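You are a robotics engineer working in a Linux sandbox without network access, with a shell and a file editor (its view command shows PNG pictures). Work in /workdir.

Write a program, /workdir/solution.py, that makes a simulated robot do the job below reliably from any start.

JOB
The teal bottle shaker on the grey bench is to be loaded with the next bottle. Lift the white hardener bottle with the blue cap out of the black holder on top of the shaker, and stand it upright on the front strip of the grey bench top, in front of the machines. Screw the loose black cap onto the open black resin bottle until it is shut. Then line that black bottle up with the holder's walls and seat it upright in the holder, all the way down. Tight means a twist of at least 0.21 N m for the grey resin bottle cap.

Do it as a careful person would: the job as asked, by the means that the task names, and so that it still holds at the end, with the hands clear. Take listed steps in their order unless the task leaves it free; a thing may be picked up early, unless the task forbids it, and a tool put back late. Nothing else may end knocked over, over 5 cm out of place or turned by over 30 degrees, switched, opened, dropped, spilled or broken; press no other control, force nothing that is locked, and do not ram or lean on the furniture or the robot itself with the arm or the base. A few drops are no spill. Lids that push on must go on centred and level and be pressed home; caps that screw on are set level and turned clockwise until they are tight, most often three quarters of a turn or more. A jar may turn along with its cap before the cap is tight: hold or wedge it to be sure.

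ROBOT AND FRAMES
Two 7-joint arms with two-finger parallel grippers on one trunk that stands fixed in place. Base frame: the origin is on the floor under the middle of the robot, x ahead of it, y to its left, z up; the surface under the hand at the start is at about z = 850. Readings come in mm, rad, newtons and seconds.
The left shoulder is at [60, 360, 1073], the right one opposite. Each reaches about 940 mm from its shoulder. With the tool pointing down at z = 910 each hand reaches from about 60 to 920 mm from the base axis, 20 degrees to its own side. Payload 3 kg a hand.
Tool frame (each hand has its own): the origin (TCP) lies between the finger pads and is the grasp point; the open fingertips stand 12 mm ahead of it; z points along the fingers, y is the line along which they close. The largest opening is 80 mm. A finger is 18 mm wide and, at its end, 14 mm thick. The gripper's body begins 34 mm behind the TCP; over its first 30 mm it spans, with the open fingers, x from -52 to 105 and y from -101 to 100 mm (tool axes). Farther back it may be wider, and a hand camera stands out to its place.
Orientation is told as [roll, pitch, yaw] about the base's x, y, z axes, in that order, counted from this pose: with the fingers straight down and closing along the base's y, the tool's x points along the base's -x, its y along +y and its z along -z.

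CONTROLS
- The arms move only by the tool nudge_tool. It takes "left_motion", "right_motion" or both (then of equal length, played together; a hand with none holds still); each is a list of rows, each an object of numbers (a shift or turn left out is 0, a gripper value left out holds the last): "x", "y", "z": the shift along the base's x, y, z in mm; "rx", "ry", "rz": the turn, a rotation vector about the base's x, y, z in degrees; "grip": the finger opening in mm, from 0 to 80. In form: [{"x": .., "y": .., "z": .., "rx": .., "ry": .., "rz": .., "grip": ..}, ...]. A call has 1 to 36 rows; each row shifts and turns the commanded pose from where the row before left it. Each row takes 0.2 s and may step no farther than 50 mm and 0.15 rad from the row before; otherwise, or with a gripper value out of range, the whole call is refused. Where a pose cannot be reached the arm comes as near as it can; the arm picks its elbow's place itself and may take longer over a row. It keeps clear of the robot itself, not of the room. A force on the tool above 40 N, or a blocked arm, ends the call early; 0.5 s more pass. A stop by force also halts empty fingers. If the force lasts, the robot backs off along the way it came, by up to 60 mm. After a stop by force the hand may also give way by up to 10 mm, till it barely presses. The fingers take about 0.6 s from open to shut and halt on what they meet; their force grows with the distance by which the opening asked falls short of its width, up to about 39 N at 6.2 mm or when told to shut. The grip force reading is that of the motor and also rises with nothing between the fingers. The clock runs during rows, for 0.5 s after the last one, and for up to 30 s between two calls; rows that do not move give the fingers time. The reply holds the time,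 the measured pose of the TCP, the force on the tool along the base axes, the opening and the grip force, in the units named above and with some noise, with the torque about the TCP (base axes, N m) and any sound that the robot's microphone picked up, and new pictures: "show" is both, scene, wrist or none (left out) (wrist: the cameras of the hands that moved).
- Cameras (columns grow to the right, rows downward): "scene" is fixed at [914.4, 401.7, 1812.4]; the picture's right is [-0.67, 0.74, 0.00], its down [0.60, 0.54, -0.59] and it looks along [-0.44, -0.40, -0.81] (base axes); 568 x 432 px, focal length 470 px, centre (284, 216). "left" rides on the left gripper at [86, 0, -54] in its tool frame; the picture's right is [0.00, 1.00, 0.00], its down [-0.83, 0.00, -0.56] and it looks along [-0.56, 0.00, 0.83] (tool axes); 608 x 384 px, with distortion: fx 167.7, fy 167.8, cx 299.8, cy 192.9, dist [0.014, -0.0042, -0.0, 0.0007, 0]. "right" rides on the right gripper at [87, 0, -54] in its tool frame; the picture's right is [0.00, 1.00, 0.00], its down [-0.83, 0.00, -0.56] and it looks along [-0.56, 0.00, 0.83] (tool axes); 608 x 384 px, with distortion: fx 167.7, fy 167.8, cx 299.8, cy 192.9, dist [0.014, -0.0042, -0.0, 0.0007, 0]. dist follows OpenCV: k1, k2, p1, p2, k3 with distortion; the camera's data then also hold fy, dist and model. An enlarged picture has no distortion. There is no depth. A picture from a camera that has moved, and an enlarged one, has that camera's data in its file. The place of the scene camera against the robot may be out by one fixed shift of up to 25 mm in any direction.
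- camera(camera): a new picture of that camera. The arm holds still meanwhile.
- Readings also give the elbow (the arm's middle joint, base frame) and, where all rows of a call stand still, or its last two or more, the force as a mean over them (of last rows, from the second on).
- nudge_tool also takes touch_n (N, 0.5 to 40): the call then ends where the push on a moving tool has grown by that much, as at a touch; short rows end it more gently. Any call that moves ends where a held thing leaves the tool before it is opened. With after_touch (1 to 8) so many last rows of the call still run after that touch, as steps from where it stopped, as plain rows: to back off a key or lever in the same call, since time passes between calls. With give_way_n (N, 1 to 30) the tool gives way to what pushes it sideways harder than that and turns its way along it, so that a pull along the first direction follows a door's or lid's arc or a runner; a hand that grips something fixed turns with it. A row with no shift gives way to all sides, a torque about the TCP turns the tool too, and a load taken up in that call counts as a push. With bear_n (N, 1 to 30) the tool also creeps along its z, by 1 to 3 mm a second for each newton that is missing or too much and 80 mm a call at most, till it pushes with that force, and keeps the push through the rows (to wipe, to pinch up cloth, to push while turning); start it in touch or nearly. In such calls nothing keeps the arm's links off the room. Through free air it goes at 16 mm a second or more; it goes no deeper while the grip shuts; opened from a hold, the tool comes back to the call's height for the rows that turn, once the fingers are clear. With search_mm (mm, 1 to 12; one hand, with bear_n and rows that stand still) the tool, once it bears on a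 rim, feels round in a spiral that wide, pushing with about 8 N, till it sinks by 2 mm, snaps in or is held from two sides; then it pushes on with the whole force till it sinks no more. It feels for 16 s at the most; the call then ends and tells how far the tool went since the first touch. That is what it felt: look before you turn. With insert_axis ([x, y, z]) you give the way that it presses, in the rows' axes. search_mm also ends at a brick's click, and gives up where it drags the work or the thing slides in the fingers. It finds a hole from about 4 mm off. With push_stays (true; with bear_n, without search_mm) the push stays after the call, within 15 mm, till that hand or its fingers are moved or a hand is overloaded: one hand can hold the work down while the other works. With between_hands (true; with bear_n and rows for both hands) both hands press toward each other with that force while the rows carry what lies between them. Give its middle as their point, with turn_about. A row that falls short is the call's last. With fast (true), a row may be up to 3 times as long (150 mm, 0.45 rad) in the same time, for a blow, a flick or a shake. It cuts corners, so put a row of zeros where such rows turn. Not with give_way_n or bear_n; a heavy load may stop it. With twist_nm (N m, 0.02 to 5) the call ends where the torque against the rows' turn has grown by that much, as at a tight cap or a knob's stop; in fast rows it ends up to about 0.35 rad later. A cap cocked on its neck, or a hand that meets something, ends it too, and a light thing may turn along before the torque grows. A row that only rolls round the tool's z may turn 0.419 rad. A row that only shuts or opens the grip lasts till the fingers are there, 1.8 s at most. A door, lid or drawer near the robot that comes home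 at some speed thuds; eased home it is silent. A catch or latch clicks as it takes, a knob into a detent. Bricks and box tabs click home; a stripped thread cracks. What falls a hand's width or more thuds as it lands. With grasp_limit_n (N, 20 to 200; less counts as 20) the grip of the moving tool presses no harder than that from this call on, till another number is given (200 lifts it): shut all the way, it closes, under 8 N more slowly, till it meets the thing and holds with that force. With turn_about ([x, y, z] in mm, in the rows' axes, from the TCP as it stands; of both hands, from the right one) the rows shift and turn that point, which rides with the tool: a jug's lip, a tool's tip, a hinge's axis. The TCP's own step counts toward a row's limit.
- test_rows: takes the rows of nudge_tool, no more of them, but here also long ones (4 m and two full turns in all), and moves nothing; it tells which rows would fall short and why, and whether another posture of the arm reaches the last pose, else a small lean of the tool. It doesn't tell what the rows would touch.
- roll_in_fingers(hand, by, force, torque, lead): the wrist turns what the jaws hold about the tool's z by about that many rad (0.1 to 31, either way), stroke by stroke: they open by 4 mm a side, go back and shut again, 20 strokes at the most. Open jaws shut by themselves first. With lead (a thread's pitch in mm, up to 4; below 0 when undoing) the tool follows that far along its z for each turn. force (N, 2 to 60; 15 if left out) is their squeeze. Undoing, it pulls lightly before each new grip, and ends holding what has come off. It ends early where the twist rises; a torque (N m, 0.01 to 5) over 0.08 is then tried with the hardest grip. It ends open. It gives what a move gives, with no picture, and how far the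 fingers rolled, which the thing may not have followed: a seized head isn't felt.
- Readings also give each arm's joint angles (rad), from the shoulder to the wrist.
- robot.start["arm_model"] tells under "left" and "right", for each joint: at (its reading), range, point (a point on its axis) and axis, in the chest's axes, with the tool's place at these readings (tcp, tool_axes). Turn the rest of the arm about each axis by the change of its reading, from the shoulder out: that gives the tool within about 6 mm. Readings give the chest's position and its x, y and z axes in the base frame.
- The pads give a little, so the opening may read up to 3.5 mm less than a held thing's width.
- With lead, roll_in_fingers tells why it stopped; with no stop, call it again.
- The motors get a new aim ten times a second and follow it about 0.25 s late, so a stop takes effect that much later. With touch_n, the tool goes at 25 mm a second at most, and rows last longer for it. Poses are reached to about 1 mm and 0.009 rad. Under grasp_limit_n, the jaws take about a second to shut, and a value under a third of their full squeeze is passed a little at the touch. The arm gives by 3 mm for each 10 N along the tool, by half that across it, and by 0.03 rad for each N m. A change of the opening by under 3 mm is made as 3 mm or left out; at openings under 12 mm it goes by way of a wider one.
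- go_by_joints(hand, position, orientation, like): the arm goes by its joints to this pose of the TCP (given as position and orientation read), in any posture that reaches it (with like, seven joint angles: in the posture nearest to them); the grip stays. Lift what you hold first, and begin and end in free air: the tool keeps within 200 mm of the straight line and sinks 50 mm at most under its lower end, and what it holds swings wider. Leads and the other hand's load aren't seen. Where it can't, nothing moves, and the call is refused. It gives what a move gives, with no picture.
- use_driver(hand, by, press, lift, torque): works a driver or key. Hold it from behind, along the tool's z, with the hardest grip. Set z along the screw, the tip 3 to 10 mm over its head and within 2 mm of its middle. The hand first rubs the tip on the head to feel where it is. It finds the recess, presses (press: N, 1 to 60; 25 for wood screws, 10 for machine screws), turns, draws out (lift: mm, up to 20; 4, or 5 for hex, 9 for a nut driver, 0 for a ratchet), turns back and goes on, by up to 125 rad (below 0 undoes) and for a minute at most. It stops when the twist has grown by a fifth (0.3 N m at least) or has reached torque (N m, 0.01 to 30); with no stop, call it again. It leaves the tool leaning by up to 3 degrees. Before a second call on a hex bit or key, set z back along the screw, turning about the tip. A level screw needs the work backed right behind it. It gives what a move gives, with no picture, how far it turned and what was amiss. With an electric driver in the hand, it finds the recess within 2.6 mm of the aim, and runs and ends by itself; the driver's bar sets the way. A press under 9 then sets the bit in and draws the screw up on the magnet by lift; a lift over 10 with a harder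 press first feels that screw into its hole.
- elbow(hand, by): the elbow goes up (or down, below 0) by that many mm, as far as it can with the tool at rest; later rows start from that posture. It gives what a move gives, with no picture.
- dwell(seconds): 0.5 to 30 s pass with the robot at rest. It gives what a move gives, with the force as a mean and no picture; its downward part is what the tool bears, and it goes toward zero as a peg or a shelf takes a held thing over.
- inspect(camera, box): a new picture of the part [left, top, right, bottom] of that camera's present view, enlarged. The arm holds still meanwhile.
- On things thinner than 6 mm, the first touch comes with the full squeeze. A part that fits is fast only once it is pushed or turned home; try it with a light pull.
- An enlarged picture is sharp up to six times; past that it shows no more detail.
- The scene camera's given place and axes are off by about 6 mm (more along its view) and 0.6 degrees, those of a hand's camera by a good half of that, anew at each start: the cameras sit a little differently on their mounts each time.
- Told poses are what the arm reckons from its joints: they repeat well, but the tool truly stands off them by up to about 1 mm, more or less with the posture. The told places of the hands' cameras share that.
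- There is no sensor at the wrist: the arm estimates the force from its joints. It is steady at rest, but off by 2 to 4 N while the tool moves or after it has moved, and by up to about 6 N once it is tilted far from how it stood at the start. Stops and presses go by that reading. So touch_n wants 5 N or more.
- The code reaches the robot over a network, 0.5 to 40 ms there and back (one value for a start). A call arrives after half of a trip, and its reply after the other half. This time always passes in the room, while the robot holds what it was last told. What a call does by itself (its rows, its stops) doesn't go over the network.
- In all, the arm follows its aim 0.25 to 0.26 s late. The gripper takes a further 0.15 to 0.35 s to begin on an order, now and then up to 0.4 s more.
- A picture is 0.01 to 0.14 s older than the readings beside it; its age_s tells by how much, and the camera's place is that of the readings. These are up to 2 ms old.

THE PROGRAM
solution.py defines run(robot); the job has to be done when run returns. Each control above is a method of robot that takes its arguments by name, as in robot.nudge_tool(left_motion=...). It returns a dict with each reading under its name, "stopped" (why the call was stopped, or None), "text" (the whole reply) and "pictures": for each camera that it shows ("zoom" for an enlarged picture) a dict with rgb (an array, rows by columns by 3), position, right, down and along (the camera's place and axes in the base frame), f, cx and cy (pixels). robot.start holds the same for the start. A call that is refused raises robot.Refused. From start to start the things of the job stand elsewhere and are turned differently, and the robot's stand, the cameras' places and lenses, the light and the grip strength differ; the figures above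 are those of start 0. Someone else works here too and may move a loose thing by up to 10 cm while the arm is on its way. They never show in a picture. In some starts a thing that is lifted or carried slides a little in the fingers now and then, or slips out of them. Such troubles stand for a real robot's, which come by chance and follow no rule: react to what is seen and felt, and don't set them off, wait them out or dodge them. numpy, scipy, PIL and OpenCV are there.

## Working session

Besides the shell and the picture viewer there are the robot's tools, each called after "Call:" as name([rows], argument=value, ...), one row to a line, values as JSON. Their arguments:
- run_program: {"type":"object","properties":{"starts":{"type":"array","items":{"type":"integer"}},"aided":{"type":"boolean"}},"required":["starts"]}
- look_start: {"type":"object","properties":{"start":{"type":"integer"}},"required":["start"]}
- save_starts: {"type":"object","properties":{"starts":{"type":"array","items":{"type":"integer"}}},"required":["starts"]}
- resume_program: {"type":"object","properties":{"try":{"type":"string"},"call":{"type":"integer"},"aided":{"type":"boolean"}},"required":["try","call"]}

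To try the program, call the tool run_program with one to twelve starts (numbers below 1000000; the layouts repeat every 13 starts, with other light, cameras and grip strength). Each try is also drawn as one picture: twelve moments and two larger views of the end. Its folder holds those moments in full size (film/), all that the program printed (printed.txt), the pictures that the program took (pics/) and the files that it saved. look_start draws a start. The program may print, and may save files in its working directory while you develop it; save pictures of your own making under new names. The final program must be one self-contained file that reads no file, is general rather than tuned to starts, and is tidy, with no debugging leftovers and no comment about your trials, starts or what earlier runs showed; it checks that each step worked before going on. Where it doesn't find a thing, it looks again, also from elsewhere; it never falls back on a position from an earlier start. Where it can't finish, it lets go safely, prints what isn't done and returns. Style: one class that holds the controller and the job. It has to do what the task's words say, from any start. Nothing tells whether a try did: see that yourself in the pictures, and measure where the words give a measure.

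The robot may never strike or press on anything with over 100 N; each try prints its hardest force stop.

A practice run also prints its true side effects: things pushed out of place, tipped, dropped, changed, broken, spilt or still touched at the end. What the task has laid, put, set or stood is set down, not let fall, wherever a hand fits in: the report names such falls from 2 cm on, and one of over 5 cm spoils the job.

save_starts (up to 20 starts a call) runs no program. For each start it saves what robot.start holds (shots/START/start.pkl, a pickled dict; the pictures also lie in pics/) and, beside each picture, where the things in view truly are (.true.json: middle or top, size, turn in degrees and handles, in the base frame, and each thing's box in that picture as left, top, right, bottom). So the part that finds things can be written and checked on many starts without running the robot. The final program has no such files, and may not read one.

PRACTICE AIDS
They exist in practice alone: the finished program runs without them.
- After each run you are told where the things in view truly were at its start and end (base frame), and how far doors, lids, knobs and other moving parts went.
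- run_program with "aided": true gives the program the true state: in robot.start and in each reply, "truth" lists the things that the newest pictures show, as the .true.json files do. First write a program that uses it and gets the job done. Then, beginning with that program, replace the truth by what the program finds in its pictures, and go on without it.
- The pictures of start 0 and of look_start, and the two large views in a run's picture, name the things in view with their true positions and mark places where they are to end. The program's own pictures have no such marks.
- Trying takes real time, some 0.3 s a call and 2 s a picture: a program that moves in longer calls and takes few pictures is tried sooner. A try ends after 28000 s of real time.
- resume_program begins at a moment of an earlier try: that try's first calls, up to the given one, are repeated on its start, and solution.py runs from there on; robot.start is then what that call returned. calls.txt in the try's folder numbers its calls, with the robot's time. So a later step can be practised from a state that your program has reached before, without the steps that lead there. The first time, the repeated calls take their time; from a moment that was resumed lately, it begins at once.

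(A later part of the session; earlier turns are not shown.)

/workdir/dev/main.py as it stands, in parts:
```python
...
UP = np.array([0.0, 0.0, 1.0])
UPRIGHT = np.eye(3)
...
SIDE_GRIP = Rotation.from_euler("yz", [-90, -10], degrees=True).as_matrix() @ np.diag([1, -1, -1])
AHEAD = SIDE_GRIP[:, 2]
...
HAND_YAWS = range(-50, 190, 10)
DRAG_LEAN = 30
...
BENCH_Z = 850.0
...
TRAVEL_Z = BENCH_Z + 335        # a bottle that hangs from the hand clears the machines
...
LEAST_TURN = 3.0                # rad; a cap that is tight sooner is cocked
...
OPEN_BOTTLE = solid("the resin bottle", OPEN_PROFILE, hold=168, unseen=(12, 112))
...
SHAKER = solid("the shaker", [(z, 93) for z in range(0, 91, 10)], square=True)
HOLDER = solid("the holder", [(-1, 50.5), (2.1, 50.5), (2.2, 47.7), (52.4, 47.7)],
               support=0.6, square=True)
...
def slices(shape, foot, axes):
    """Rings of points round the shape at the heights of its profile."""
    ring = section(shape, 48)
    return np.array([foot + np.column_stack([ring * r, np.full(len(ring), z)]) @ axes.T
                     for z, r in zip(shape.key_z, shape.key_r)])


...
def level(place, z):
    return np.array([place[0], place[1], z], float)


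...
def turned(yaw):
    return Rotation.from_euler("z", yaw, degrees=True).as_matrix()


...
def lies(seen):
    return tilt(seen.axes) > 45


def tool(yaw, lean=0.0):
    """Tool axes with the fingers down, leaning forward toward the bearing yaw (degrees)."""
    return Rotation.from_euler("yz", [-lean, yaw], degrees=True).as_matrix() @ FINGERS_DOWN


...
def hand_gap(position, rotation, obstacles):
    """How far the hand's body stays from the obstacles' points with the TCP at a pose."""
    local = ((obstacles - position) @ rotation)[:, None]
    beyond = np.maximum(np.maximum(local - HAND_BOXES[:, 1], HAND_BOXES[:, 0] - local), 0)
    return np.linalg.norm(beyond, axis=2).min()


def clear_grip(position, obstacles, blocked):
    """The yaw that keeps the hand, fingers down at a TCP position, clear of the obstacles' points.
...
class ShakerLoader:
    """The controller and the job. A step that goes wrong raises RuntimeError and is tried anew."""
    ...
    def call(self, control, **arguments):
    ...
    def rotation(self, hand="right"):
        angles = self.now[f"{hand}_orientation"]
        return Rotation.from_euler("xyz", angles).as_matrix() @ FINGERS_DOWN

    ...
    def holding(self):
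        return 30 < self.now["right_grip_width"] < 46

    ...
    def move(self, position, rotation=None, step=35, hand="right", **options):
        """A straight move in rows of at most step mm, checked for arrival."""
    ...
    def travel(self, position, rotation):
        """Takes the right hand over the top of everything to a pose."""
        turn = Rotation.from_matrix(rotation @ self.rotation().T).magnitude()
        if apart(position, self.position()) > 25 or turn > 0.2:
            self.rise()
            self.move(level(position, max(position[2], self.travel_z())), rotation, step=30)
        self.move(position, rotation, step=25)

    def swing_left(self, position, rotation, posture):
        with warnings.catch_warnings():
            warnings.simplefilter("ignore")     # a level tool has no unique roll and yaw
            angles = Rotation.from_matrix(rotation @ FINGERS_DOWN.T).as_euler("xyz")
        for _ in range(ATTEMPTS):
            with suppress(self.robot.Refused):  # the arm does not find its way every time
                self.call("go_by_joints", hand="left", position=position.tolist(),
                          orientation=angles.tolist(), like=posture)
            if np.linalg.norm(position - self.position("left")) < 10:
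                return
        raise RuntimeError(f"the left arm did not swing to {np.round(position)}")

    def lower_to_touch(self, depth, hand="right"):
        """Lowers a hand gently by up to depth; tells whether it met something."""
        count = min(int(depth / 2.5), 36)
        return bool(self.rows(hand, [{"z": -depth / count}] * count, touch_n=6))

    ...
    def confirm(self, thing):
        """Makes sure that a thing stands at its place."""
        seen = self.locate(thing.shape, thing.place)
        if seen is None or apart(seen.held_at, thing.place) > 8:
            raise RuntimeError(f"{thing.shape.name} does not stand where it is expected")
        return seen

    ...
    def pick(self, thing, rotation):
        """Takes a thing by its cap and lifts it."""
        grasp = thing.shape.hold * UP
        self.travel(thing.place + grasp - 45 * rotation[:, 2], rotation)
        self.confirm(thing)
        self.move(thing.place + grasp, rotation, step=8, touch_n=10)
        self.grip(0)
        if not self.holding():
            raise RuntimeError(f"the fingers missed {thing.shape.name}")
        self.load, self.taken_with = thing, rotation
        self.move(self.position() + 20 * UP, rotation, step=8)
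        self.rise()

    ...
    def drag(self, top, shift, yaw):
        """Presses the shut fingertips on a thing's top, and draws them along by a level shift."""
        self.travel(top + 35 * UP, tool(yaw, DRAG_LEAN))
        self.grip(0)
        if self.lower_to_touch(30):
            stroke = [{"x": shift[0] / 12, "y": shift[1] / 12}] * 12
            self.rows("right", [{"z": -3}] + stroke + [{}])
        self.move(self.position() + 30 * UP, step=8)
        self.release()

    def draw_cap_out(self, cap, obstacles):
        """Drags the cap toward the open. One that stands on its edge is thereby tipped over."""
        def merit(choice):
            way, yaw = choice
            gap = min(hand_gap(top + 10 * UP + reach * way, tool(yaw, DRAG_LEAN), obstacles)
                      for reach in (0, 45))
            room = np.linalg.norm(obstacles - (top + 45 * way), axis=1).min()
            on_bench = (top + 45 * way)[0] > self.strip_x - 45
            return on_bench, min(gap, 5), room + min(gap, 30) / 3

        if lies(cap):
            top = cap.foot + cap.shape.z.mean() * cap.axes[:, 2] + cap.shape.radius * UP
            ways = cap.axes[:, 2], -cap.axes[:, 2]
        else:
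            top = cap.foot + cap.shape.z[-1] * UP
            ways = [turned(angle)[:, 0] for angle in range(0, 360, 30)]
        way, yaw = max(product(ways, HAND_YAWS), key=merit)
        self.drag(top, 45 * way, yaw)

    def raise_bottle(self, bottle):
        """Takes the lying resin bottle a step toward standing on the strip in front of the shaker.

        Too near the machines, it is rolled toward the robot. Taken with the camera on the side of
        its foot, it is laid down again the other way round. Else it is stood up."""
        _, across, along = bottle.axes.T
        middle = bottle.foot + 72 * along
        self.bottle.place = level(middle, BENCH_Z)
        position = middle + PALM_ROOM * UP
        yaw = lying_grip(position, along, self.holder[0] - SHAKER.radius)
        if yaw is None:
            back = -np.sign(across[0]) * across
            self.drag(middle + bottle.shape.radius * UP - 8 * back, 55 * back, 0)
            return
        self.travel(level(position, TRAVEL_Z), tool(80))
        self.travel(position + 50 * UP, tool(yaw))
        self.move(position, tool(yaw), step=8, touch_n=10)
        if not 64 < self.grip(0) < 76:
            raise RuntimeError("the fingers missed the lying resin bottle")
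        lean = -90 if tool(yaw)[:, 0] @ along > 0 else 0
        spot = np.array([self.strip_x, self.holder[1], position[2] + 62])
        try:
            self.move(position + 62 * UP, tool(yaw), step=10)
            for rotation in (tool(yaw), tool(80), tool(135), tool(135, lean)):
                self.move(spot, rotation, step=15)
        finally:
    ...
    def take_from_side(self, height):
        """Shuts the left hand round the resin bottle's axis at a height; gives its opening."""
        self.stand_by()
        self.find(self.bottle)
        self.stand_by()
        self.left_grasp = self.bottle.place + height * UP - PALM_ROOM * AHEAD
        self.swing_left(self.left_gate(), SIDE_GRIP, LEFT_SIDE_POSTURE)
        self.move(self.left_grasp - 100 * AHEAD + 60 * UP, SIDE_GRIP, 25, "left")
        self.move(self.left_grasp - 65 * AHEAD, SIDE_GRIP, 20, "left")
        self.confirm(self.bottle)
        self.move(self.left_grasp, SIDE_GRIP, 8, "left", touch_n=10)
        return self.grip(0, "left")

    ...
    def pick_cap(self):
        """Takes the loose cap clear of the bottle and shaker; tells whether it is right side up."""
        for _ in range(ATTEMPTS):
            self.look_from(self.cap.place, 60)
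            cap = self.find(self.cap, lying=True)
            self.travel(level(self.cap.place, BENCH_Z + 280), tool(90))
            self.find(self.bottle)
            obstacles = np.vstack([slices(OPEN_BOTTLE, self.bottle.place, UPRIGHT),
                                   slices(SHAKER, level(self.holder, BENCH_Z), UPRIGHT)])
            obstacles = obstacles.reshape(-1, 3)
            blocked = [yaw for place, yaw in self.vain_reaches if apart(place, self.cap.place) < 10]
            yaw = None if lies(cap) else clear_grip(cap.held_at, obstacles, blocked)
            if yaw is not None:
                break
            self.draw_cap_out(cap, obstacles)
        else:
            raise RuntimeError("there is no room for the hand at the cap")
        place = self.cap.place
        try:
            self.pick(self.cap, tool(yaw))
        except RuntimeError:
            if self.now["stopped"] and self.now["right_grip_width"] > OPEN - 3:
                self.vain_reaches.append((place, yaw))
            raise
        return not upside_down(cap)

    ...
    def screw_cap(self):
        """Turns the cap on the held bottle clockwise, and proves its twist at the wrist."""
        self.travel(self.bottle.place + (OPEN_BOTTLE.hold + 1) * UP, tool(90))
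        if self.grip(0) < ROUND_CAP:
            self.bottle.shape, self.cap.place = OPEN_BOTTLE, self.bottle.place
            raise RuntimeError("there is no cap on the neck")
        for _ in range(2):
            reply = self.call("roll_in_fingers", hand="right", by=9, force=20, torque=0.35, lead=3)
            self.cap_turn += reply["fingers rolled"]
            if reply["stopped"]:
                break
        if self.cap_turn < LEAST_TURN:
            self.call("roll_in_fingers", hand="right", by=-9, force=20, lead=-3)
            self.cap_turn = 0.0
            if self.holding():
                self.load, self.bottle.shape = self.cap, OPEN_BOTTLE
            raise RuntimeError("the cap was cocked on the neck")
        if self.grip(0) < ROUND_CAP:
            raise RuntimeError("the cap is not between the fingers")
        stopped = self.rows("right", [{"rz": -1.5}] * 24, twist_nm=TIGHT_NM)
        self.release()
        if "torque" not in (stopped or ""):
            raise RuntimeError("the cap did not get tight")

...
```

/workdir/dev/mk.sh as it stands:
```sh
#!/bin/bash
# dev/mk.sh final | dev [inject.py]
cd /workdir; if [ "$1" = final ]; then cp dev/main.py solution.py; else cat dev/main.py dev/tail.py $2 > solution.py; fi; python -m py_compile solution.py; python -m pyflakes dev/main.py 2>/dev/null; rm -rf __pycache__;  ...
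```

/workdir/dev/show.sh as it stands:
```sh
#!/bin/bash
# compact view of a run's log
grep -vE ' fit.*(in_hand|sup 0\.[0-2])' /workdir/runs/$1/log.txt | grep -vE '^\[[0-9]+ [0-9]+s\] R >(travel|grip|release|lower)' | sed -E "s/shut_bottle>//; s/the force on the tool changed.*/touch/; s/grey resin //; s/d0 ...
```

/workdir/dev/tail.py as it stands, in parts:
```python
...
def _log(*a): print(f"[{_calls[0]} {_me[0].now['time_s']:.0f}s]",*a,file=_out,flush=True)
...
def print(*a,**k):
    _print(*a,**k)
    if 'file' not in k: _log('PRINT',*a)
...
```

```bash
cd /workdir; for r in $(ls runs | tail -4); do echo == $r; dev/show.sh $r 130 | grep -v 'locate resin' | head -42; done
```

```text
== 033_start329
[6 100s] fit1 pick_cap>find>locate black cap [ 555.9 -145.3  850.7] tilt 0.4 sup 0.80 err [-0.2 -0.3  0.7] ttilt 0
[15 115s] nudge_tool pick_cap>draw_cap_out>drag>lower_to_touch [ 556.1 -145.1  885.1] w 0.0 ['stopped in row 10 (right hand): touc
[16 115s] R  [ 556.1 -145.1  885.1] [  0. -30.  80.] 0.0 [0.1, 0.7, 1.1]
[16 118s] NOW bottle cap [ 557. -188.  860.] was [ 556. -145.  860.] tilt 0
[17 118s] R  [ 556.2 -190.   884.9] [ -0. -30.  80.] 0.0 [0.4, 3.2, 8.6]
[18 120s] R  [ 556.2 -191.4  911.8] [  0. -30.  80.] 0.0 [-0.2, 0.6, 0.6]
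[24 128s] fit3 pick_cap>find>locate black cap [ 556.3 -188.5  850.7] tilt 0.1 sup 1.00 err [-0.7 -0.5  0.7] ttilt 0
[31 134s] fit5 pick_cap>pick>confirm>locate black cap [ 557.  -188.5  850.9] tilt 0.1 sup 1.00 err [ 0.  -0.5  0.9] ttilt 0
[51 162s] fit8 set_cap_on_neck resin bottle [564.5 -83.9 850. ] tilt 0.2 sup 0.76 err [0.3 0.7 0. ] ttilt 0
[56 166s] nudge_tool set_cap_on_neck>lower_to_touch [ 564.7  -83.5 1034.4] w 39.0 ['stopped in row 5 (right hand): touch
[57 171s] nudge_tool set_cap_on_neck [ 564.2  -85.  1020.8] w 39.0 ['the right tool went since the first touch: [-0.7, -1.5, -13.5
[61 203s] roll_in_fingers screw_cap [ 563.4  -84.7 1016.4] w 60.2 ['fingers rolled: 4.625', 'strokes: 4', 'stopped: the twist at t
[63 206s] nudge_tool screw_cap [ 563.3  -84.6 1016.4] w 39.0 ['stopped in row 3 (right hand): the torque grew by the amount asked;
[76 228s] fit10 unload_hardener>hardener_on_strip>find>locate hardener [561.2 235.3 850.3] tilt 0.4 sup 1.00 err [ 0.4 -0.2  0.3] 
[76 228s] PRINT The shaker is loaded.
== 034_start334
[6 101s] fit1 pick_cap>find>locate black cap [ 581.  -107.1  870. ] tilt 90.1 sup 0.35 err [ 0.4 -7.8  4. ] ttilt 0
[13 105s] fit5 pick_cap>find>locate black cap [ 715.5 -352.2  850.3] tilt 1.3 sup 0.30 err [ 119.6 -256.9    0.2] ttilt 0
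[15 105s] fit7 pick_cap>find>locate black cap [ 696.2 -348.4  870. ] tilt 90.0 sup 0.35 err [ 116.2 -253.6    4. ] ttilt 0
[16 105s] fit8 pick_cap>find>locate black cap [603.9 -26.8 870. ] tilt 90.0 sup 0.32 err [21.9 75.8  4. ] ttilt 0
[21 111s] fit10 pick_cap>find>locate black cap [595.4 -96.2 850.4] tilt 0.4 sup 1.00 err [-0.7 -1.2  0.4] ttilt 0
[28 124s] nudge_tool pick_cap>draw_cap_out>drag>travel [596.3 -96.5 994.6] w 80.0 ['stops so far: 1, the hardest at 54 N', 'stoppe
[28 124s] PRINT Could not screw the cap onto the resin bottle: the right hand was stopped: stopped in row 10 (right hand): the for
[29 126s] nudge_tool clear_hands>rise [ 595.5  -96.1 1185.8] w 80.0 ['stops so far: 1, the hardest at 54 N']
[30 131s] nudge_tool pick_cap>look_from>travel [ 566.1 -148.7 1229.8] w 80.0 ['stops so far: 1, the hardest at 54 N']
[31 132s] nudge_tool pick_cap>look_from>travel [ 565.1 -148.7 1229.6] w 80.0 ['stops so far: 1, the hardest at 54 N']
[33 132s] fit12 pick_cap>find>locate black cap [595.8 -96.3 850.6] tilt 0.4 sup 1.00 err [-0.3 -1.3  0.6] ttilt 0
[34 134s] nudge_tool pick_cap>travel [ 595.5  -96.3 1185.3] w 80.0 ['stops so far: 1, the hardest at 54 N']
[35 135s] nudge_tool pick_cap>travel [ 595.9  -96.  1130.3] w 80.0 ['stops so far: 1, the hardest at 54 N']
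[38 137s] nudge_tool pick_cap>draw_cap_out>drag>travel>rise [ 595.2  -96.1 1184.3] w 80.0 ['stops so far: 1, the hardest at 54 N']
[39 142s] nudge_tool pick_cap>draw_cap_out>drag>travel [ 595.7  -95.7 1184.3] w 80.0 ['stops so far: 1, the hardest at 54 N']
[40 144s] nudge_tool pick_cap>draw_cap_out>drag>travel [597.4 -94.9 993.1] w 80.0 ['stops so far: 2, the hardest at 66 N', 'stoppe
[40 144s] PRINT Could not screw the cap onto the resin bottle: the right hand was stopped: stopped in row 11 (right hand): the for
[41 147s] nudge_tool clear_hands>rise [ 596.6  -95.2 1184.9] w 80.0 ['stops so far: 2, the hardest at 66 N']
[42 151s] nudge_tool pick_cap>look_from>travel [ 566.6 -147.7 1229.9] w 80.0 ['stops so far: 2, the hardest at 66 N']
[43 152s] nudge_tool pick_cap>look_from>travel [ 565.8 -148.9 1229.8] w 80.0 ['stops so far: 2, the hardest at 66 N']
[45 152s] fit14 pick_cap>find>locate black cap [595.9 -96.2 850.5] tilt 0.4 sup 1.00 err [-0.2 -1.3  0.5] ttilt 0
[46 154s] nudge_tool pick_cap>travel [ 595.8  -95.6 1184.9] w 80.0 ['stops so far: 2, the hardest at 66 N']
[47 155s] nudge_tool pick_cap>travel [ 595.5  -96.1 1129.7] w 80.0 ['stops so far: 2, the hardest at 66 N']
[50 157s] nudge_tool pick_cap>draw_cap_out>drag>travel>rise [ 595.4  -96.5 1185.3] w 80.0 ['stops so far: 2, the hardest at 66 N']
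[51 162s] nudge_tool pick_cap>draw_cap_out>drag>travel [ 595.8  -96.1 1185. ] w 80.0 ['stops so far: 2, the hardest at 66 N']
[52 164s] nudge_tool pick_cap>draw_cap_out>drag>travel [597.3 -95.6 992. ] w 80.0 ['stops so far: 3, the hardest at 66 N', 'stoppe
[52 164s] PRINT Could not screw the cap onto the resin bottle: the right hand was stopped: stopped in row 11 (right hand): the for
[53 167s] nudge_tool clear_hands>rise [ 596.9  -95.2 1185.4] w 80.0 ['stops so far: 3, the hardest at 66 N']
[54 171s] nudge_tool pick_cap>look_from>travel [ 567.1 -147.4 1229. ] w 80.0 ['stops so far: 3, the hardest at 66 N']
[55 172s] nudge_tool pick_cap>look_from>travel [ 565.8 -148.8 1230.7] w 80.0 ['stops so far: 3, the hardest at 66 N']
[57 172s] fit16 pick_cap>find>locate black cap [595.9 -96.  850.4] tilt 0.4 sup 1.00 err [-0.2 -1.   0.4] ttilt 0
[58 174s] nudge_tool pick_cap>travel [ 595.6  -95.8 1184.6] w 80.0 ['stops so far: 3, the hardest at 66 N']
[59 175s] nudge_tool pick_cap>travel [ 595.7  -95.9 1130.3] w 80.0 ['stops so far: 3, the hardest at 66 N']
[62 177s] nudge_tool pick_cap>draw_cap_out>drag>travel>rise [ 595.2  -96.3 1185.4] w 80.0 ['stops so far: 3, the hardest at 66 N']
[63 182s] nudge_tool pick_cap>draw_cap_out>drag>travel [ 595.3  -95.8 1184.6] w 80.0 ['stops so far: 3, the hardest at 66 N']
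[64 184s] nudge_tool pick_cap>draw_cap_out>drag>travel [597.  -95.6 993.1] w 80.0 ['stops so far: 4, the hardest at 68 N', 'stoppe
[64 184s] PRINT Could not screw the cap onto the resin bottle: the right hand was stopped: stopped in row 11 (right hand): the for
[65 187s] nudge_tool clear_hands>rise [ 596.8  -96.2 1184.8] w 80.0 ['stops so far: 4, the hardest at 68 N']
[66 191s] nudge_tool pick_cap>look_from>travel [ 566.8 -146.2 1231. ] w 80.0 ['stops so far: 4, the hardest at 68 N']
[67 192s] nudge_tool pick_cap>look_from>travel [ 565.2 -148.2 1230.5] w 80.0 ['stops so far: 4, the hardest at 68 N']
[69 192s] fit18 pick_cap>find>locate black cap [595.8 -96.1 850.6] tilt 0.5 sup 1.00 err [-0.3 -1.2  0.6] ttilt 0
[70 194s] nudge_tool pick_cap>travel [ 596.   -95.7 1184.4] w 80.0 ['stops so far: 4, the hardest at 68 N']
== 035_start330
[8 99s] fit3 pick_cap>find>locate black cap [598.4 -10.7 870. ] tilt 90.0 sup 0.30 err [ 15.4 438.8   4. ] ttilt 0
[12 104s] fit4 pick_cap>find>locate black cap [ 579.4 -464.4  849.7] tilt 0.6 sup 0.84 err [ 0.3  0.5 -0.3] ttilt 0
[19 111s] fit6 pick_cap>pick>confirm>locate black cap [ 579.1 -465.7  851.6] tilt 0.4 sup 0.98 err [ 0.  -0.8  1.6] ttilt 0
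[20 113s] nudge_tool pick_cap>pick [ 580.4 -465.1  894.6] w 79.8 ['stopped in row 4 (right hand): touch
[20 113s] PRINT Could not screw the cap onto the resin bottle: the right hand was stopped: stopped in row 4 (right hand): touch
[25 119s] fit7 pick_cap>find>locate black cap [ 579.1 -464.4  851.4] tilt 0.4 sup 0.77 err [0.  0.7 1.4] ttilt 0
[34 129s] fit9 pick_cap>pick>confirm>locate black cap [ 578.7 -465.1  851.4] tilt 0.4 sup 0.98 err [-0.4 -0.1  1.4] ttilt 0
[54 158s] fit12 set_cap_on_neck resin bottle [ 555.5 -165.7  850. ] tilt 0.3 sup 0.79 err [0.9 1.8 0. ] ttilt 0
[59 163s] nudge_tool set_cap_on_neck>lower_to_touch [ 555.6 -164.6 1034.3] w 38.6 ['stopped in row 5 (right hand): touch
[60 168s] nudge_tool set_cap_on_neck [ 554.6 -166.9 1020.9] w 38.6 ['the right tool went since the first touch: [-1.1, -2.2, -13.4
[64 200s] roll_in_fingers screw_cap [ 554.3 -167.  1016.3] w 59.9 ['fingers rolled: 4.643', 'strokes: 4', 'stopped: the twist at t
[66 203s] nudge_tool screw_cap [ 554.4 -167.2 1016.4] w 38.6 ['stopped in row 3 (right hand): the torque grew by the amount asked;
[79 225s] fit14 unload_hardener>hardener_on_strip>find>locate hardener [562.5 189.6 851.3] tilt 0.3 sup 1.00 err [-0.1  0.2  1.3] 
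[79 225s] PRINT The shaker is loaded.
== 036_start329
[11 104s] fit5 pick_cap>find>locate black cap [ 517.1 -175.8  870.1] tilt 90.1 sup 1.00 err [ 4.2 -4.9  4. ] ttilt 90
[20 121s] nudge_tool pick_cap>draw_cap_out>drag>lower_to_touch [ 522.4 -184.1  904.1] w 0.0 ['stopped in row 11 (right hand): touc
[21 121s] R  [ 522.4 -184.1  904.1] [  0. -30.  40.] 0.0 [-0.8, -0.1, 1.8]
[21 124s] NOW bottle cap [ 532. -206.  860.] was [ 520. -185.  870.] tilt 180
[22 124s] R  [ 547.1 -221.7  901. ] [  0. -30.  40.] 0.0 [-1.3, 2.2, 0.6]
[28 133s] fit7 pick_cap>find>locate black cap [ 532.1 -205.8  850.6] tilt 0.7 sup 1.00 err [ 0.  -0.   0.6] ttilt 180
[35 139s] fit9 pick_cap>pick>confirm>locate black cap [ 532.6 -205.7  851.3] tilt 0.3 sup 1.00 err [0.6 0.4 1.3] ttilt 180
[45 158s] nudge_tool put_down>lower_onto>lower_to_touch [ 564.6  -85.8 1034. ] w 38.8 ['stopped in row 32 (right hand): touch
[62 181s] NOW bottle cap [ 565.  -86. 1053.] was [ 565.  -86. 1028.] tilt 180
[63 182s] NOW bottle cap [ 550.  -83. 1058.] was [ 565.  -86. 1053.] tilt 180
[65 187s] NOW bottle cap [ 565.  -86. 1047.] was [ 550.  -83. 1057.] tilt 1
[66 188s] NOW bottle cap [ 565.  -86. 1036.] was [ 565.  -86. 1047.] tilt 1
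[67 190s] NOW bottle cap [ 564.  -85. 1015.] was [ 565.  -86. 1036.] tilt 0
[67 190s] nudge_tool turn_cap_over>lower_to_touch [ 564.8 -235.8 1185.1] w 80.0 ['stopped in row 10 (left hand): touch
[87 250s] roll_in_fingers screw_cap [ 563.9  -83.3 1016.3] w 58.6 ['fingers rolled: 4.625', 'strokes: 4', 'stopped: the twist at t
[89 253s] nudge_tool screw_cap [ 563.8  -83.3 1016.3] w 38.6 ['stopped in row 3 (right hand): the torque grew by the amount asked;
[102 275s] fit16 unload_hardener>hardener_on_strip>find>locate hardener [560.8 239.5 850. ] tilt 0.4 sup 1.00 err [ 0.1 -0.3  0. ]
[102 275s] PRINT The shaker is loaded.
```

```bash
cd /workdir
cat runs/0{14,15,17,23,24}_*/printed.txt | grep -v '^The shaker' | cut -c1-140 | sort | uniq -c | sort -rn | head -20
python - <<'E'
p='/workdir/dev/main.py'; s=open(p).read()
def rep(a,b):
    global s
    assert s.count(a)==1,(s.count(a),a)
    s=s.replace(a,b)
rep('''    def swing_left(self, position''','''    def descend(self, position, rotation):
        """Takes the empty right hand down among the things, so gently that a touch stops it."""
        self.travel(level(position, TRAVEL_Z), rotation)
        self.move(position, rotation, step=10, touch_n=12)

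    def swing_left(self, position''')
rep("self.travel(thing.place + grasp - 45 * rotation[:, 2], rotation)","self.descend(thing.place + grasp - 45 * rotation[:, 2], rotation)")
rep("self.travel(top + 35 * UP, tool(yaw, DRAG_LEAN))","self.descend(top + 35 * UP, tool(yaw, DRAG_LEAN))")
rep('''        self.travel(position + 50 * UP, tool(yaw))
        self.move(position, tool(yaw), step=8, touch_n=10)
''','''        self.descend(position, tool(yaw))
''')
a=s.index('    def draw_cap_out'); b=s.index('    def raise_bottle')
s=s[:a]+'''    def draw_cap_out(self, cap, obstacles):
        """Drags the cap toward the open. One that stands on its edge is thereby tipped over."""
        if lies(cap):
            top = cap.foot + cap.shape.z.mean() * cap.axes[:, 2] + cap.shape.radius * UP
            ways = cap.axes[:, 2], -cap.axes[:, 2]
        else:
            top = cap.foot + cap.shape.z[-1] * UP
            ways = [turned(angle)[:, 0] for angle in range(0, 360, 30)]
        choices = []
        for shift, yaw in product(45 * np.array(ways), HAND_YAWS):
            gap = min(hand_gap(tip + 10 * UP, tool(yaw, DRAG_LEAN), obstacles)
                      for tip in (top, top + shift))
            room = np.linalg.norm(obstacles - (top + shift), axis=1).min()
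            if gap > 5 and (top + shift)[0] > self.strip_x - 45:
                choices.append((room + min(gap, 30) / 3, shift, yaw))
        if not choices:
            raise RuntimeError("there is no room for the hand at the cap")
        _, shift, yaw = max(choices, key=lambda choice: choice[0])
        self.drag(top, shift, yaw)

'''+s[b:]
rep('''            obstacles = np.vstack([slices(OPEN_BOTTLE, self.bottle.place, UPRIGHT),
                                   slices(SHAKER, level(self.holder, BENCH_Z), UPRIGHT)])
            obstacles = obstacles.reshape(-1, 3)
''','''            obstacles = np.vstack([slices(OPEN_BOTTLE, self.bottle.place, UPRIGHT),
                                   slices(SHAKER, level(self.holder, BENCH_Z), UPRIGHT),
                                   slices(HOLDER, self.holder, UPRIGHT)]).reshape(-1, 3)
''')
rep('''            raise RuntimeError("there is no room for the hand at the cap")
        place = self.cap.place''','''            raise RuntimeError("the cap does not come out into the open")
        place = self.cap.place''')
open(p,'w').write(s)
E
python - <<'E'
import sys; sys.path.insert(0,'/workdir/dev')
import numpy as np, main as M
from types import SimpleNamespace as N
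np.set_printoptions(precision=0,suppress=True)
def test(cap,b,X0,Y0,yawl=None):
    me=M.ShakerLoader.__new__(M.ShakerLoader); me.strip_x=X0; h=np.array([X0+230.,Y0-550,946])
    ob=np.vstack([M.slices(M.OPEN_BOTTLE,M.level(b,850),M.UPRIGHT),M.slices(M.SHAKER,M.level(h,850),M.UPRIGHT),M.slices(M.HOLDER,h,M.UPRIGHT)]).reshape(-1,3)
    c=N(shape=M.BLACK_CAP,foot=M.level(cap,850),axes=M.UPRIGHT)
    if yawl is not None: c.axes=M.turned(yawl)@M.LYING; c.foot=M.level(cap,870)-10*c.axes[:,2]
    out=[]
    me.drag=lambda top,shift,yaw: out.append((shift,yaw))
    y=M.clear_grip(M.level(cap,866),ob,[]) if yawl is None else None
    if y is not None: return 'grip',y
    try: me.draw_cap_out(c,ob)
    except RuntimeError: return 'none',
    return 'drag',out[0]
print(test((596,-95),(514,-119),510,360),test((613,-278),(533,-105),510,360),test((556,-145),(564,-86),560,360),test((583,-208),(631,-104),610,360,-50),test((522,-184),(564,-86),560,360,-56))
for y in range(-340,40,20):
    print('%5d'%y,''.join('B' if np.hypot(x-533,y+105)<56 else {'grip':'.','drag':'d','none':'X'}[test((x,y),(533,-105),510,360)[0]] for x in range(450,630,10)))
E
```

```text
      8 Could not seat the resin bottle in the holder: the resin bottle is nowhere to be seen standing upright
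      4 Could not screw the cap onto the resin bottle: the black cap slipped out of the fingers
      3 Could not seat the resin bottle in the holder: the resin bottle slipped out of the fingers
      3 Could not screw the cap onto the resin bottle: there is no room for the hand at the cap
      2 Not done: seat the resin bottle in the holder; see that the hardener still stands on the strip
      2 Could not stand the hardener on the front strip: the hardener slipped out of the fingers
      1 Not done: screw the cap onto the resin bottle; seat the resin bottle in the holder; see that the hardener still stands on the strip
      1 Could not stand the hardener on the front strip: the load slipped out of the fingers
      1 Could not seat the resin bottle in the holder: the resin bottle does not stand where it is expected
      1 Could not screw the cap onto the resin bottle: it found no way there; nothing moved
('none',) ('drag', (array([-45.,   0.,   0.]), 0)) ('drag', (array([ -0., -45.,   0.]), 80)) ('drag', (array([ 29., -34.,   0.]), 40)) ('drag', (array([ 25., -37.,   0.]), 40))
 -340 ..................
 -320 ...............ddd
 -300 ..............dddd
 -280 ..............dddX
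 -260 ..............dddX
 -240 .........dddddddXX
 -220 .........ddXXXXXXX
 -200 ......ddddXXXXXXXX
 -180 ...dddddddXXXXXXXX
 -160 .dddddddBBXXXXXXXX
 -140 ddddBBBBBBBBBXXXXX
 -120 dddBBBBBBBBBBBXXXX
 -100 dddBBBBBBBBBBBXXXX
  -80 ddddBBBBBBBBBBXXXX
  -60 dddddBBBBBBBXXXXXX
  -40 .dddddddXXXXXXXXXX
  -20 ....ddddddXXXXXXXX
    0 ......dddddddXXXXX
   20 ........ddddd.....
```

```bash
cd /workdir && for f in runs/0{14,15,17,19,20,21,22}_*/log.txt; do awk -v f=$f '/ NOW /{print f": "$0; exit} /INJ drop|slipped|SLID/{exit}' $f; done | cut -c1-170 | head -30; python - <<'E'
# how far did the first and later sightings of a standing thing differ in the unaided dev runs?
import glob,re,numpy as np
for f in sorted(glob.glob('/workdir/runs/024_*/log.txt')):
    P={}
    for l in open(f):
        m=re.match(r'\[(\d+) .*fit\d+ (\S+) (black cap|resin bottle|hardener) \[([^\]]*)\].*sup ([\d.]+)',l)
        if m and 'in_hand' not in m[2] and float(m[5])>0.6:
            p=np.array(m[4].split(),float); q=P.get(m[3])
            if q is not None and 12<np.hypot(*(p-q)[:2])<130: print(f[14:26],m[1],m[2],m[3],q,p)
            P[m[3]]=p
E
```

```text
runs/014_start110/log.txt: [58 67s] NOW hardener bottle [612. 240. 924.] was [ 840. -190. 1020.] tilt 0
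runs/014_start200/log.txt: [59 70s] NOW hardener bottle [561. 187. 924.] was [ 792. -234. 1020.] tilt 0
runs/014_start201/log.txt: [58 67s] NOW hardener bottle [611. 240. 924.] was [ 840. -190. 1020.] tilt 0
runs/014_start202/log.txt: [58 66s] NOW hardener bottle [498. 232. 924.] was [ 740. -190. 1020.] tilt 0
runs/014_start203/log.txt: [58 67s] NOW hardener bottle [510. 237. 924.] was [ 740. -190. 1020.] tilt 0
runs/014_start204/log.txt: [58 67s] NOW hardener bottle [511. 235. 924.] was [ 740. -190. 1020.] tilt 0
runs/014_start205/log.txt: [58 67s] NOW hardener bottle [612. 239. 924.] was [ 840. -189. 1020.] tilt 0
runs/017_start300/log.txt: [109 158s] NOW grey resin bottle [ 631. -108.  934.] was [ 631. -104.  934.] tilt 0
runs/017_start308/log.txt: [109 160s] NOW grey resin bottle [ 513. -113.  934.] was [ 513. -118.  934.] tilt 0
runs/017_start309/log.txt: [109 156s] NOW grey resin bottle [615. -80. 934.] was [615. -84. 934.] tilt 0
runs/019_start322/log.txt: [110 164s] NOW grey resin bottle [616. -79. 934.] was [616. -84. 934.] tilt 0
```

```bash
cd /workdir && python - <<'E'
p='/workdir/dev/main.py'; s=open(p).read()
def rep(a,b):
    global s
    assert s.count(a)==1,(s.count(a),a)
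    s=s.replace(a,b)
rep('''        self.move(self.left_grasp - 100 * AHEAD + 60 * UP, SIDE_GRIP, 25, "left")
        self.move(self.left_grasp - 65 * AHEAD, SIDE_GRIP, 20, "left")
        self.confirm(self.bottle)
        self.move(self.left_grasp, SIDE_GRIP, 8, "left", touch_n=10)
''','''        for back, up, step in ((100, 60, 25), (65, 0, 20), (0, 0, 8)):
            self.confirm(self.bottle)
            self.move(self.left_grasp - back * AHEAD + up * UP, SIDE_GRIP, step, "left",
                      **({} if back else {"touch_n": 10}))
''')
rep('''        for back, up, step in ((100, 60, 25), (65, 0, 20), (0, 0, 8)):
            self.confirm(self.bottle)
            self.move(self.left_grasp - back * AHEAD + up * UP, SIDE_GRIP, step, "left",
                      **({} if back else {"touch_n": 10}))
''','''        for offset in (60 * UP - 100 * AHEAD, -65 * AHEAD):
            self.confirm(self.bottle)
            self.move(self.left_grasp + offset, SIDE_GRIP, 20, "left")
        self.confirm(self.bottle)
        self.move(self.left_grasp, SIDE_GRIP, 8, "left", touch_n=10)
''')
rep('''            self.call("roll_in_fingers", hand="right", by=-9, force=20, lead=-3)
            self.cap_turn = 0.0
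            if self.holding():
                self.load, self.bottle.shape = self.cap, OPEN_BOTTLE
            raise RuntimeError("the cap was cocked on the neck")
''','''            self.call("roll_in_fingers", hand="right", by=-7, force=20, torque=1, lead=-3)
            self.cap_turn = 0.0
            if self.holding():
                self.lower_to_touch(20)
            raise RuntimeError("the cap was cocked on the neck")
''')
open(p,'w').write(s)
E
cat > dev/inj_move.py <<'E'

# emulates moved things (the belief is shifted after a sighting) and, on some starts, a cocked cap
_find0=ShakerLoader.find; _done=set(); _rng=[]
def _find(self,thing,*a,**k):
    if not _rng: _rng.append(np.random.default_rng(int(abs(sum(self.robot.start['right_position'])*1000+self.robot.start['pictures']['right']['rgb'].sum()))))
    r=_find0(self,thing,*a,**k); caller=_insp.stack(0)[1].function; key=(caller,thing.shape.name)
    if key in {('pick_cap','the black cap'),('take_from_side','the resin bottle'),('seat_bottle','the resin bottle')} and key not in _done:
        _done.add(key); a=_rng[0].uniform(0,6.28); d=_rng[0].uniform(15,100)*np.array([0.4*np.cos(a),np.sin(a),0])
        thing.place=thing.place+d; _log('INJ moved',key,d)
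        if key[0]=='pick_cap': r.held_at=r.held_at+d; r.foot=r.foot+d
    return r
ShakerLoader.find=_find
_screw0=ShakerLoader.screw_cap; LEAST_TURN=99
def _screw(self):
    global LEAST_TURN
    try: _screw0(self)
    finally: LEAST_TURN=3.0
ShakerLoader.screw_cap=_screw
E
dev/mk.sh dev dev/inj_move.py
```

```text
1090 solution.py
```

Call:
run_program(starts=[430,431,432,433], aided=true)

```text
start 430: the program ran to its end; ended at 431 s after 251 calls; force stops 0; side effects: none; picture: runs/037_start430/film.png
truly, at the start (base frame, mm): hardener bottle middle [840.0, -190.0, 1020.0], turned 90.0 degrees; resin bench front edge top [610.0, 360.0, 850.0], turned -90.0 degrees; grey resin bottle middle [631.0, -104.0, 934.0], turned 169.0 degrees; hardener bottle cap middle [840.0, -190.0, 1087.0], turned 90.0 degrees; ultrasonic cleaner lid middle [854.0, 130.0, 1005.0], turned to -0.0 degrees (shut 0.0, open 95.0); sooty hot end middle [620.0, 150.0, 873.0], turned -90.0 degrees; sooty hot end middle [620.0, 80.0, 873.0], turned -90.0 degrees; ultrasonic cleaner power switch middle [773.0, 200.0, 902.0], turned to -7.0 degrees (shut -7.0, open 7.0); curing chamber door middle [762.0, 466.0, 1044.0], turned to 0.0 degrees (shut 0.0, open 110.0); ultrasonic cleaner clean button middle [774.0, 155.0, 898.0], slid to -0.0 (shut 0.0, open 3.0); stirring stick middle [746.0, -460.0, 920.0], turned 90.0 degrees; grey resin bottle cap middle [600.0, -250.0, 860.0], turned 90.0 degrees; bottle shaker holder middle [840.0, -190.0, 960.0], slid to -0.0 (shut -8.0, open 8.0); bottle shaker mix button middle [745.0, -175.0, 898.0], slid to -0.0 (shut 0.0, open 3.0); bottle shaker plug middle [790.0, -345.0, 882.0], turned 90.0 degrees; stirrer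 pot middle [730.0, -460.0, 890.0], turned 90.0 degrees
truly, at the end (base frame, mm): hardener bottle middle [611.0, 237.0, 924.0], turned 125.0 degrees; resin bench front edge top [610.0, 360.0, 850.0], turned -90.0 degrees; grey resin bottle middle [842.0, -191.0, 1030.0], turned 179.0 degrees; bottle shaker holder well top [840.0, -190.0, 946.0], turned -90.0 degrees; hardener bottle cap middle [611.0, 237.0, 991.0], turned 125.0 degrees; sooty hot end middle [620.0, 150.0, 873.0], turned -90.0 degrees; sooty hot end middle [620.0, 80.0, 873.0], turned -90.0 degrees; ultrasonic cleaner lid middle [854.0, 130.0, 1005.0], turned to -0.0 degrees (shut 0.0, open 95.0); ultrasonic cleaner clean button middle [774.0, 155.0, 898.0], slid to -0.0 (shut 0.0, open 3.0); ultrasonic cleaner power switch middle [773.0, 200.0, 902.0], turned to -7.0 degrees (shut -7.0, open 7.0)
truly, parts that move: ultrasonic cleaner lid turns from 0 (shut) to 95 (open) degrees: -0 at the start, -0 to -0 on the way, -0 at the end; ultrasonic cleaner power switch turns from -7 (shut) to 7 (open) degrees: -7 at the start, -7 to -7 on the way, -7 at the end; curing chamber door turns from 0 (shut) to 110 (open) degrees: 0 at the start, 0 to 0 on the way, 0 at the end; ultrasonic cleaner clean button slides from 0 (shut) to 3 (open) mm: -0 at the start, -0 to -0 on the way, -0 at the end; bottle shaker holder slides from -8 (shut) to 8 (open) mm: -0 at the start, -0 to 0.4 on the way, 0.4 at the end; bottle shaker mix button slides from 0 (shut) to 3 (open) mm: -0 at the start, -0 to -0 on the way, -0 at the end; bottle shaker power switch turns from -7 (shut) to 7 (open) degrees: -7 at the start, -7 to -7 on the way, -7 at the end; vacuum pot power switch turns from -7 (shut) to 7 (open) degrees: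 -7 at the start, -7 to -7 on the way, -7 at the end
Could not screw the cap onto the resin bottle: the black cap does not stand where it is expected
Could not screw the cap onto the resin bottle: the resin bottle does not stand where it is expected
Could not screw the cap onto the resin bottle: the cap was cocked on the neck
Could not seat the resin bottle in the holder: the resin bottle does not stand where it is expected
The shaker is loaded.

start 431: the program ran to its end; ended at 423 s after 251 calls; force stops 0; side effects: none; picture: runs/037_start431/film.png
truly, at the start (base frame, mm): hardener bottle middle [790.0, -190.0, 1020.0], turned 90.0 degrees; resin bench front edge top [560.0, 360.0, 850.0], turned -90.0 degrees; grey resin bottle middle [565.0, -104.0, 934.0], turned -26.0 degrees; hardener bottle cap middle [790.0, -190.0, 1087.0], turned 90.0 degrees; grey resin bottle cap middle [550.0, -250.0, 860.0], turned 90.0 degrees; bottle shaker mix button middle [695.0, -175.0, 898.0], slid to -0.0 (shut 0.0, open 3.0); ultrasonic cleaner lid middle [804.0, 130.0, 1005.0], turned to -0.0 degrees (shut 0.0, open 95.0); bottle shaker power switch middle [695.0, -135.0, 902.0], turned to -7.0 degrees (shut -7.0, open 7.0); curing chamber door middle [712.0, 466.0, 1044.0], turned to 0.0 degrees (shut 0.0, open 110.0); bottle shaker holder middle [790.0, -190.0, 960.0], slid to -0.0 (shut -8.0, open 8.0); sooty hot end middle [570.0, 150.0, 873.0], turned -90.0 degrees; ultrasonic cleaner power switch middle [723.0, 200.0, 902.0], turned to -7.0 degrees (shut -7.0, open 7.0); sooty hot end middle [570.0, 80.0, 873.0], turned -90.0 degrees; ultrasonic cleaner clean button middle [724.0, 155.0, 898.0], slid to -0.0 (shut 0.0, open 3.0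); bottle shaker plug middle [740.0, -345.0, 882.0], turned 90.0 degrees; stirring stick middle [696.0, -460.0, 920.0], turned 90.0 degrees
truly, at the end (base frame, mm): hardener bottle middle [561.0, 236.0, 924.0], turned 127.0 degrees; resin bench front edge top [560.0, 360.0, 850.0], turned -90.0 degrees; grey resin bottle middle [790.0, -190.0, 1030.0], turned 0.0 degrees; hardener bottle cap middle [561.0, 236.0, 991.0], turned 127.0 degrees; sooty hot end middle [570.0, 150.0, 873.0], turned -90.0 degrees; sooty hot end middle [570.0, 80.0, 873.0], turned -90.0 degrees; ultrasonic cleaner lid middle [804.0, 130.0, 1005.0], turned to -0.0 degrees (shut 0.0, open 95.0); ultrasonic cleaner clean button middle [724.0, 155.0, 898.0], slid to -0.0 (shut 0.0, open 3.0); ultrasonic cleaner power switch middle [723.0, 200.0, 902.0], turned to -7.0 degrees (shut -7.0, open 7.0); curing chamber door middle [712.0, 466.0, 1044.0], turned to 0.0 degrees (shut 0.0, open 110.0); washed resin rabbit middle [564.0, 510.0, 882.0], turned -90.0 degrees
truly, parts that move: bottle shaker mix button slides from 0 (shut) to 3 (open) mm: -0 at the start, -0 to -0 on the way, -0 at the end; ultrasonic cleaner lid turns from 0 (shut) to 95 (open) degrees: -0 at the start, -0 to -0 on the way, -0 at the end; bottle shaker power switch turns from -7 (shut) to 7 (open) degrees: -7 at the start, -7 to -7 on the way, -7 at the end; curing chamber door turns from 0 (shut) to 110 (open) degrees: 0 at the start, 0 to 0 on the way, 0 at the end; bottle shaker holder slides from -8 (shut) to 8 (open) mm: -0 at the start, -0 to -0 on the way, -0 at the end; ultrasonic cleaner power switch turns from -7 (shut) to 7 (open) degrees: -7 at the start, -7 to -7 on the way, -7 at the end; ultrasonic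 cleaner clean button slides from 0 (shut) to 3 (open) mm: -0 at the start, -0 to -0 on the way, -0 at the end; vacuum pot power switch turns from -7 (shut) to 7 (open) degrees: -7 at the start, -7 to -7 on the way, -7 at the end
Could not screw the cap onto the resin bottle: the black cap does not stand where it is expected
Could not screw the cap onto the resin bottle: the resin bottle does not stand where it is expected
Could not screw the cap onto the resin bottle: the cap was cocked on the neck
Could not seat the resin bottle in the holder: the resin bottle does not stand where it is expected
The shaker is loaded.

start 432: the program ran to its end; ended at 363 s after 215 calls; force stops 0; side effects: none; picture: runs/037_start432/film.png
truly, at the start (base frame, mm): hardener bottle middle [740.0, -190.0, 1020.0], turned 90.0 degrees; resin bench front edge top [510.0, 360.0, 850.0], turned -90.0 degrees; grey resin bottle middle [517.0, -115.0, 934.0], turned 100.0 degrees; ultrasonic cleaner lid middle [754.0, 130.0, 1005.0], turned to -0.0 degrees (shut 0.0, open 95.0); ultrasonic cleaner clean button middle [674.0, 155.0, 898.0], slid to -0.0 (shut 0.0, open 3.0); ultrasonic cleaner power switch middle [674.0, 200.0, 902.0], turned to -7.0 degrees (shut -7.0, open 7.0); hardener bottle cap middle [740.0, -190.0, 1087.0], turned 90.0 degrees; sooty hot end middle [520.0, 150.0, 873.0], turned -90.0 degrees; sooty hot end middle [520.0, 80.0, 873.0], turned -90.0 degrees; grey resin bottle cap middle [500.0, -250.0, 860.0], turned 90.0 degrees; stirring stick middle [646.0, -460.0, 920.0], turned 90.0 degrees; curing chamber door middle [662.0, 466.0, 1044.0], turned to 0.0 degrees (shut 0.0, open 110.0); bottle shaker mix button middle [645.0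, -175.0, 898.0], slid to -0.0 (shut 0.0, open 3.0); mixing cup middle [520.0, -530.0, 893.0], turned -110.0 degrees; bottle shaker holder middle [740.0, -190.0, 960.0], slid to -0.0 (shut -8.0, open 8.0); bottle shaker plug middle [690.0, -345.0, 882.0], turned 90.0 degrees
truly, at the end (base frame, mm): hardener bottle middle [511.0, 240.0, 924.0], turned 128.0 degrees; resin bench front edge top [510.0, 360.0, 850.0], turned -90.0 degrees; grey resin bottle middle [517.0, -120.0, 934.0], turned 96.0 degrees; grey resin bottle cap middle [517.0, -120.0, 1015.0], turned -178.0 degrees; bottle shaker holder middle [740.0, -190.0, 960.0], slid to 0.1 (shut -8.0, open 8.0); bottle shaker mix button middle [645.0, -175.0, 898.0], slid to -0.0 (shut 0.0, open 3.0); bottle shaker power switch middle [645.0, -135.0, 902.0], turned to -7.0 degrees (shut -7.0, open 7.0); bottle shaker plug middle [690.0, -345.0, 882.0], turned 90.0 degrees; stirring stick middle [646.0, -460.0, 920.0], turned 90.0 degrees; bottle shaker middle [740.0, -190.0, 892.0], turned -90.0 degrees; stirrer pot middle [630.0, -460.0, 890.0], turned 90.0 degrees; mixing cup middle [520.0, -530.0, 893.0], turned -110.0 degrees; vacuum pot power switch middle [725.0, -495.0, 905.0], turned to -7.0 degrees (shut -7.0, open 7.0); bottle shaker cord middle [780.0, -316.0, 865.0]; curing chamber door middle [662.0, 466.0, 1044.0], turned to 0.0 degrees (shut 0.0, open 110.0); washed resin rabbit middle [514.0, 510.0, 882.0], turned -90.0 degrees
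truly, parts that move: ultrasonic cleaner lid turns from 0 (shut) to 95 (open) degrees: -0 at the start, -0 to -0 on the way, -0 at the end; ultrasonic cleaner clean button slides from 0 (shut) to 3 (open) mm: -0 at the start, -0 to -0 on the way, -0 at the end; ultrasonic cleaner power switch turns from -7 (shut) to 7 (open) degrees: -7 at the start, -7 to -7 on the way, -7 at the end; curing chamber door turns from 0 (shut) to 110 (open) degrees: 0 at the start, 0 to 0 on the way, 0 at the end; bottle shaker mix button slides from 0 (shut) to 3 (open) mm: -0 at the start, -0 to -0 on the way, -0 at the end; bottle shaker holder slides from -8 (shut) to 8 (open) mm: -0 at the start, -0 to 0.1 on the way, 0.1 at the end; bottle shaker power switch turns from -7 (shut) to 7 (open) degrees: -7 at the start, -7 to -7 on the way, -7 at the end; vacuum pot power switch turns from -7 (shut) to 7 (open) degrees: -7 at the start, -7 to -7 on the way, -7 at the end
Could not screw the cap onto the resin bottle: the black cap does not stand where it is expected
Could not screw the cap onto the resin bottle: the black cap slipped out of the fingers
Could not screw the cap onto the resin bottle: the resin bottle does not stand where it is expected
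Could not screw the cap onto the resin bottle: the black cap slipped out of the fingers
Could not screw the cap onto the resin bottle: the cap was cocked on the neck
Not done: screw the cap onto the resin bottle; seat the resin bottle in the holder; see that the hardener still stands on the strip

start 433: the program ran to its end; ended at 429 s after 251 calls; force stops 0; side effects: none; picture: runs/037_start433/film.png
truly, at the start (base frame, mm): hardener bottle middle [790.0, -190.0, 1020.0], turned 90.0 degrees; resin bench front edge top [560.0, 360.0, 850.0], turned -90.0 degrees; grey resin bottle middle [564.0, -86.0, 934.0], turned -156.0 degrees; hardener bottle cap middle [790.0, -190.0, 1087.0], turned 90.0 degrees; sooty hot end middle [570.0, 80.0, 873.0], turned -90.0 degrees; sooty hot end middle [570.0, 150.0, 873.0], turned -90.0 degrees; ultrasonic cleaner lid middle [804.0, 130.0, 1005.0], turned to -0.0 degrees (shut 0.0, open 95.0); ultrasonic cleaner clean button middle [724.0, 155.0, 898.0], slid to -0.0 (shut 0.0, open 3.0); ultrasonic cleaner power switch middle [723.0, 200.0, 902.0], turned to -7.0 degrees (shut -7.0, open 7.0); grey resin bottle cap middle [550.0, -250.0, 860.0], turned 90.0 degrees; bottle shaker mix button middle [695.0, -175.0, 898.0], slid to -0.0 (shut 0.0, open 3.0); bottle shaker holder middle [790.0, -190.0, 960.0], slid to -0.0 (shut -8.0, open 8.0); bottle shaker power switch middle [695.0, -135.0, 902.0], turned to -7.0 degrees (shut -7.0, open 7.0); curing chamber door middle [712.0, 466.0, 1044.0], turned to 0.0 degrees (shut 0.0, open 110.0)
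truly, at the end (base frame, mm): hardener bottle middle [560.0, 236.0, 924.0], turned 127.0 degrees; resin bench front edge top [560.0, 360.0, 850.0], turned -90.0 degrees; grey resin bottle middle [791.0, -189.0, 1030.0], turned 179.0 degrees; hardener bottle cap middle [560.0, 236.0, 991.0], turned 127.0 degrees; sooty hot end middle [570.0, 150.0, 873.0], turned -90.0 degrees; sooty hot end middle [570.0, 80.0, 873.0], turned -90.0 degrees; ultrasonic cleaner lid middle [804.0, 130.0, 1005.0], turned to -0.0 degrees (shut 0.0, open 95.0); ultrasonic cleaner clean button middle [724.0, 155.0, 898.0], slid to -0.0 (shut 0.0, open 3.0); ultrasonic cleaner power switch middle [723.0, 200.0, 902.0], turned to -7.0 degrees (shut -7.0, open 7.0); curing chamber door middle [712.0, 466.0, 1044.0], turned to 0.0 degrees (shut 0.0, open 110.0); washed resin rabbit middle [564.0, 510.0, 882.0], turned -90.0 degrees
truly, parts that move: ultrasonic cleaner lid turns from 0 (shut) to 95 (open) degrees: -0 at the start, -0 to -0 on the way, -0 at the end; ultrasonic cleaner clean button slides from 0 (shut) to 3 (open) mm: -0 at the start, -0 to -0 on the way, -0 at the end; ultrasonic cleaner power switch turns from -7 (shut) to 7 (open) degrees: -7 at the start, -7 to -7 on the way, -7 at the end; bottle shaker mix button slides from 0 (shut) to 3 (open) mm: -0 at the start, -0 to -0 on the way, -0 at the end; bottle shaker holder slides from -8 (shut) to 8 (open) mm: -0 at the start, -0 to 0.3 on the way, 0.2 at the end; bottle shaker power switch turns from -7 (shut) to 7 (open) degrees: -7 at the start, -7 to -7 on the way, -7 at the end; curing chamber door turns from 0 (shut) to 110 (open) degrees: 0 at the start, 0 to 0 on the way, 0 at the end; vacuum pot power switch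 turns from -7 (shut) to 7 (open) degrees: -7 at the start, -7 to -7 on the way, -7 at the end
Could not screw the cap onto the resin bottle: the black cap does not stand where it is expected
Could not screw the cap onto the resin bottle: the resin bottle does not stand where it is expected
Could not screw the cap onto the resin bottle: the cap was cocked on the neck
Could not seat the resin bottle in the holder: the resin bottle does not stand where it is expected
The shaker is loaded.
```

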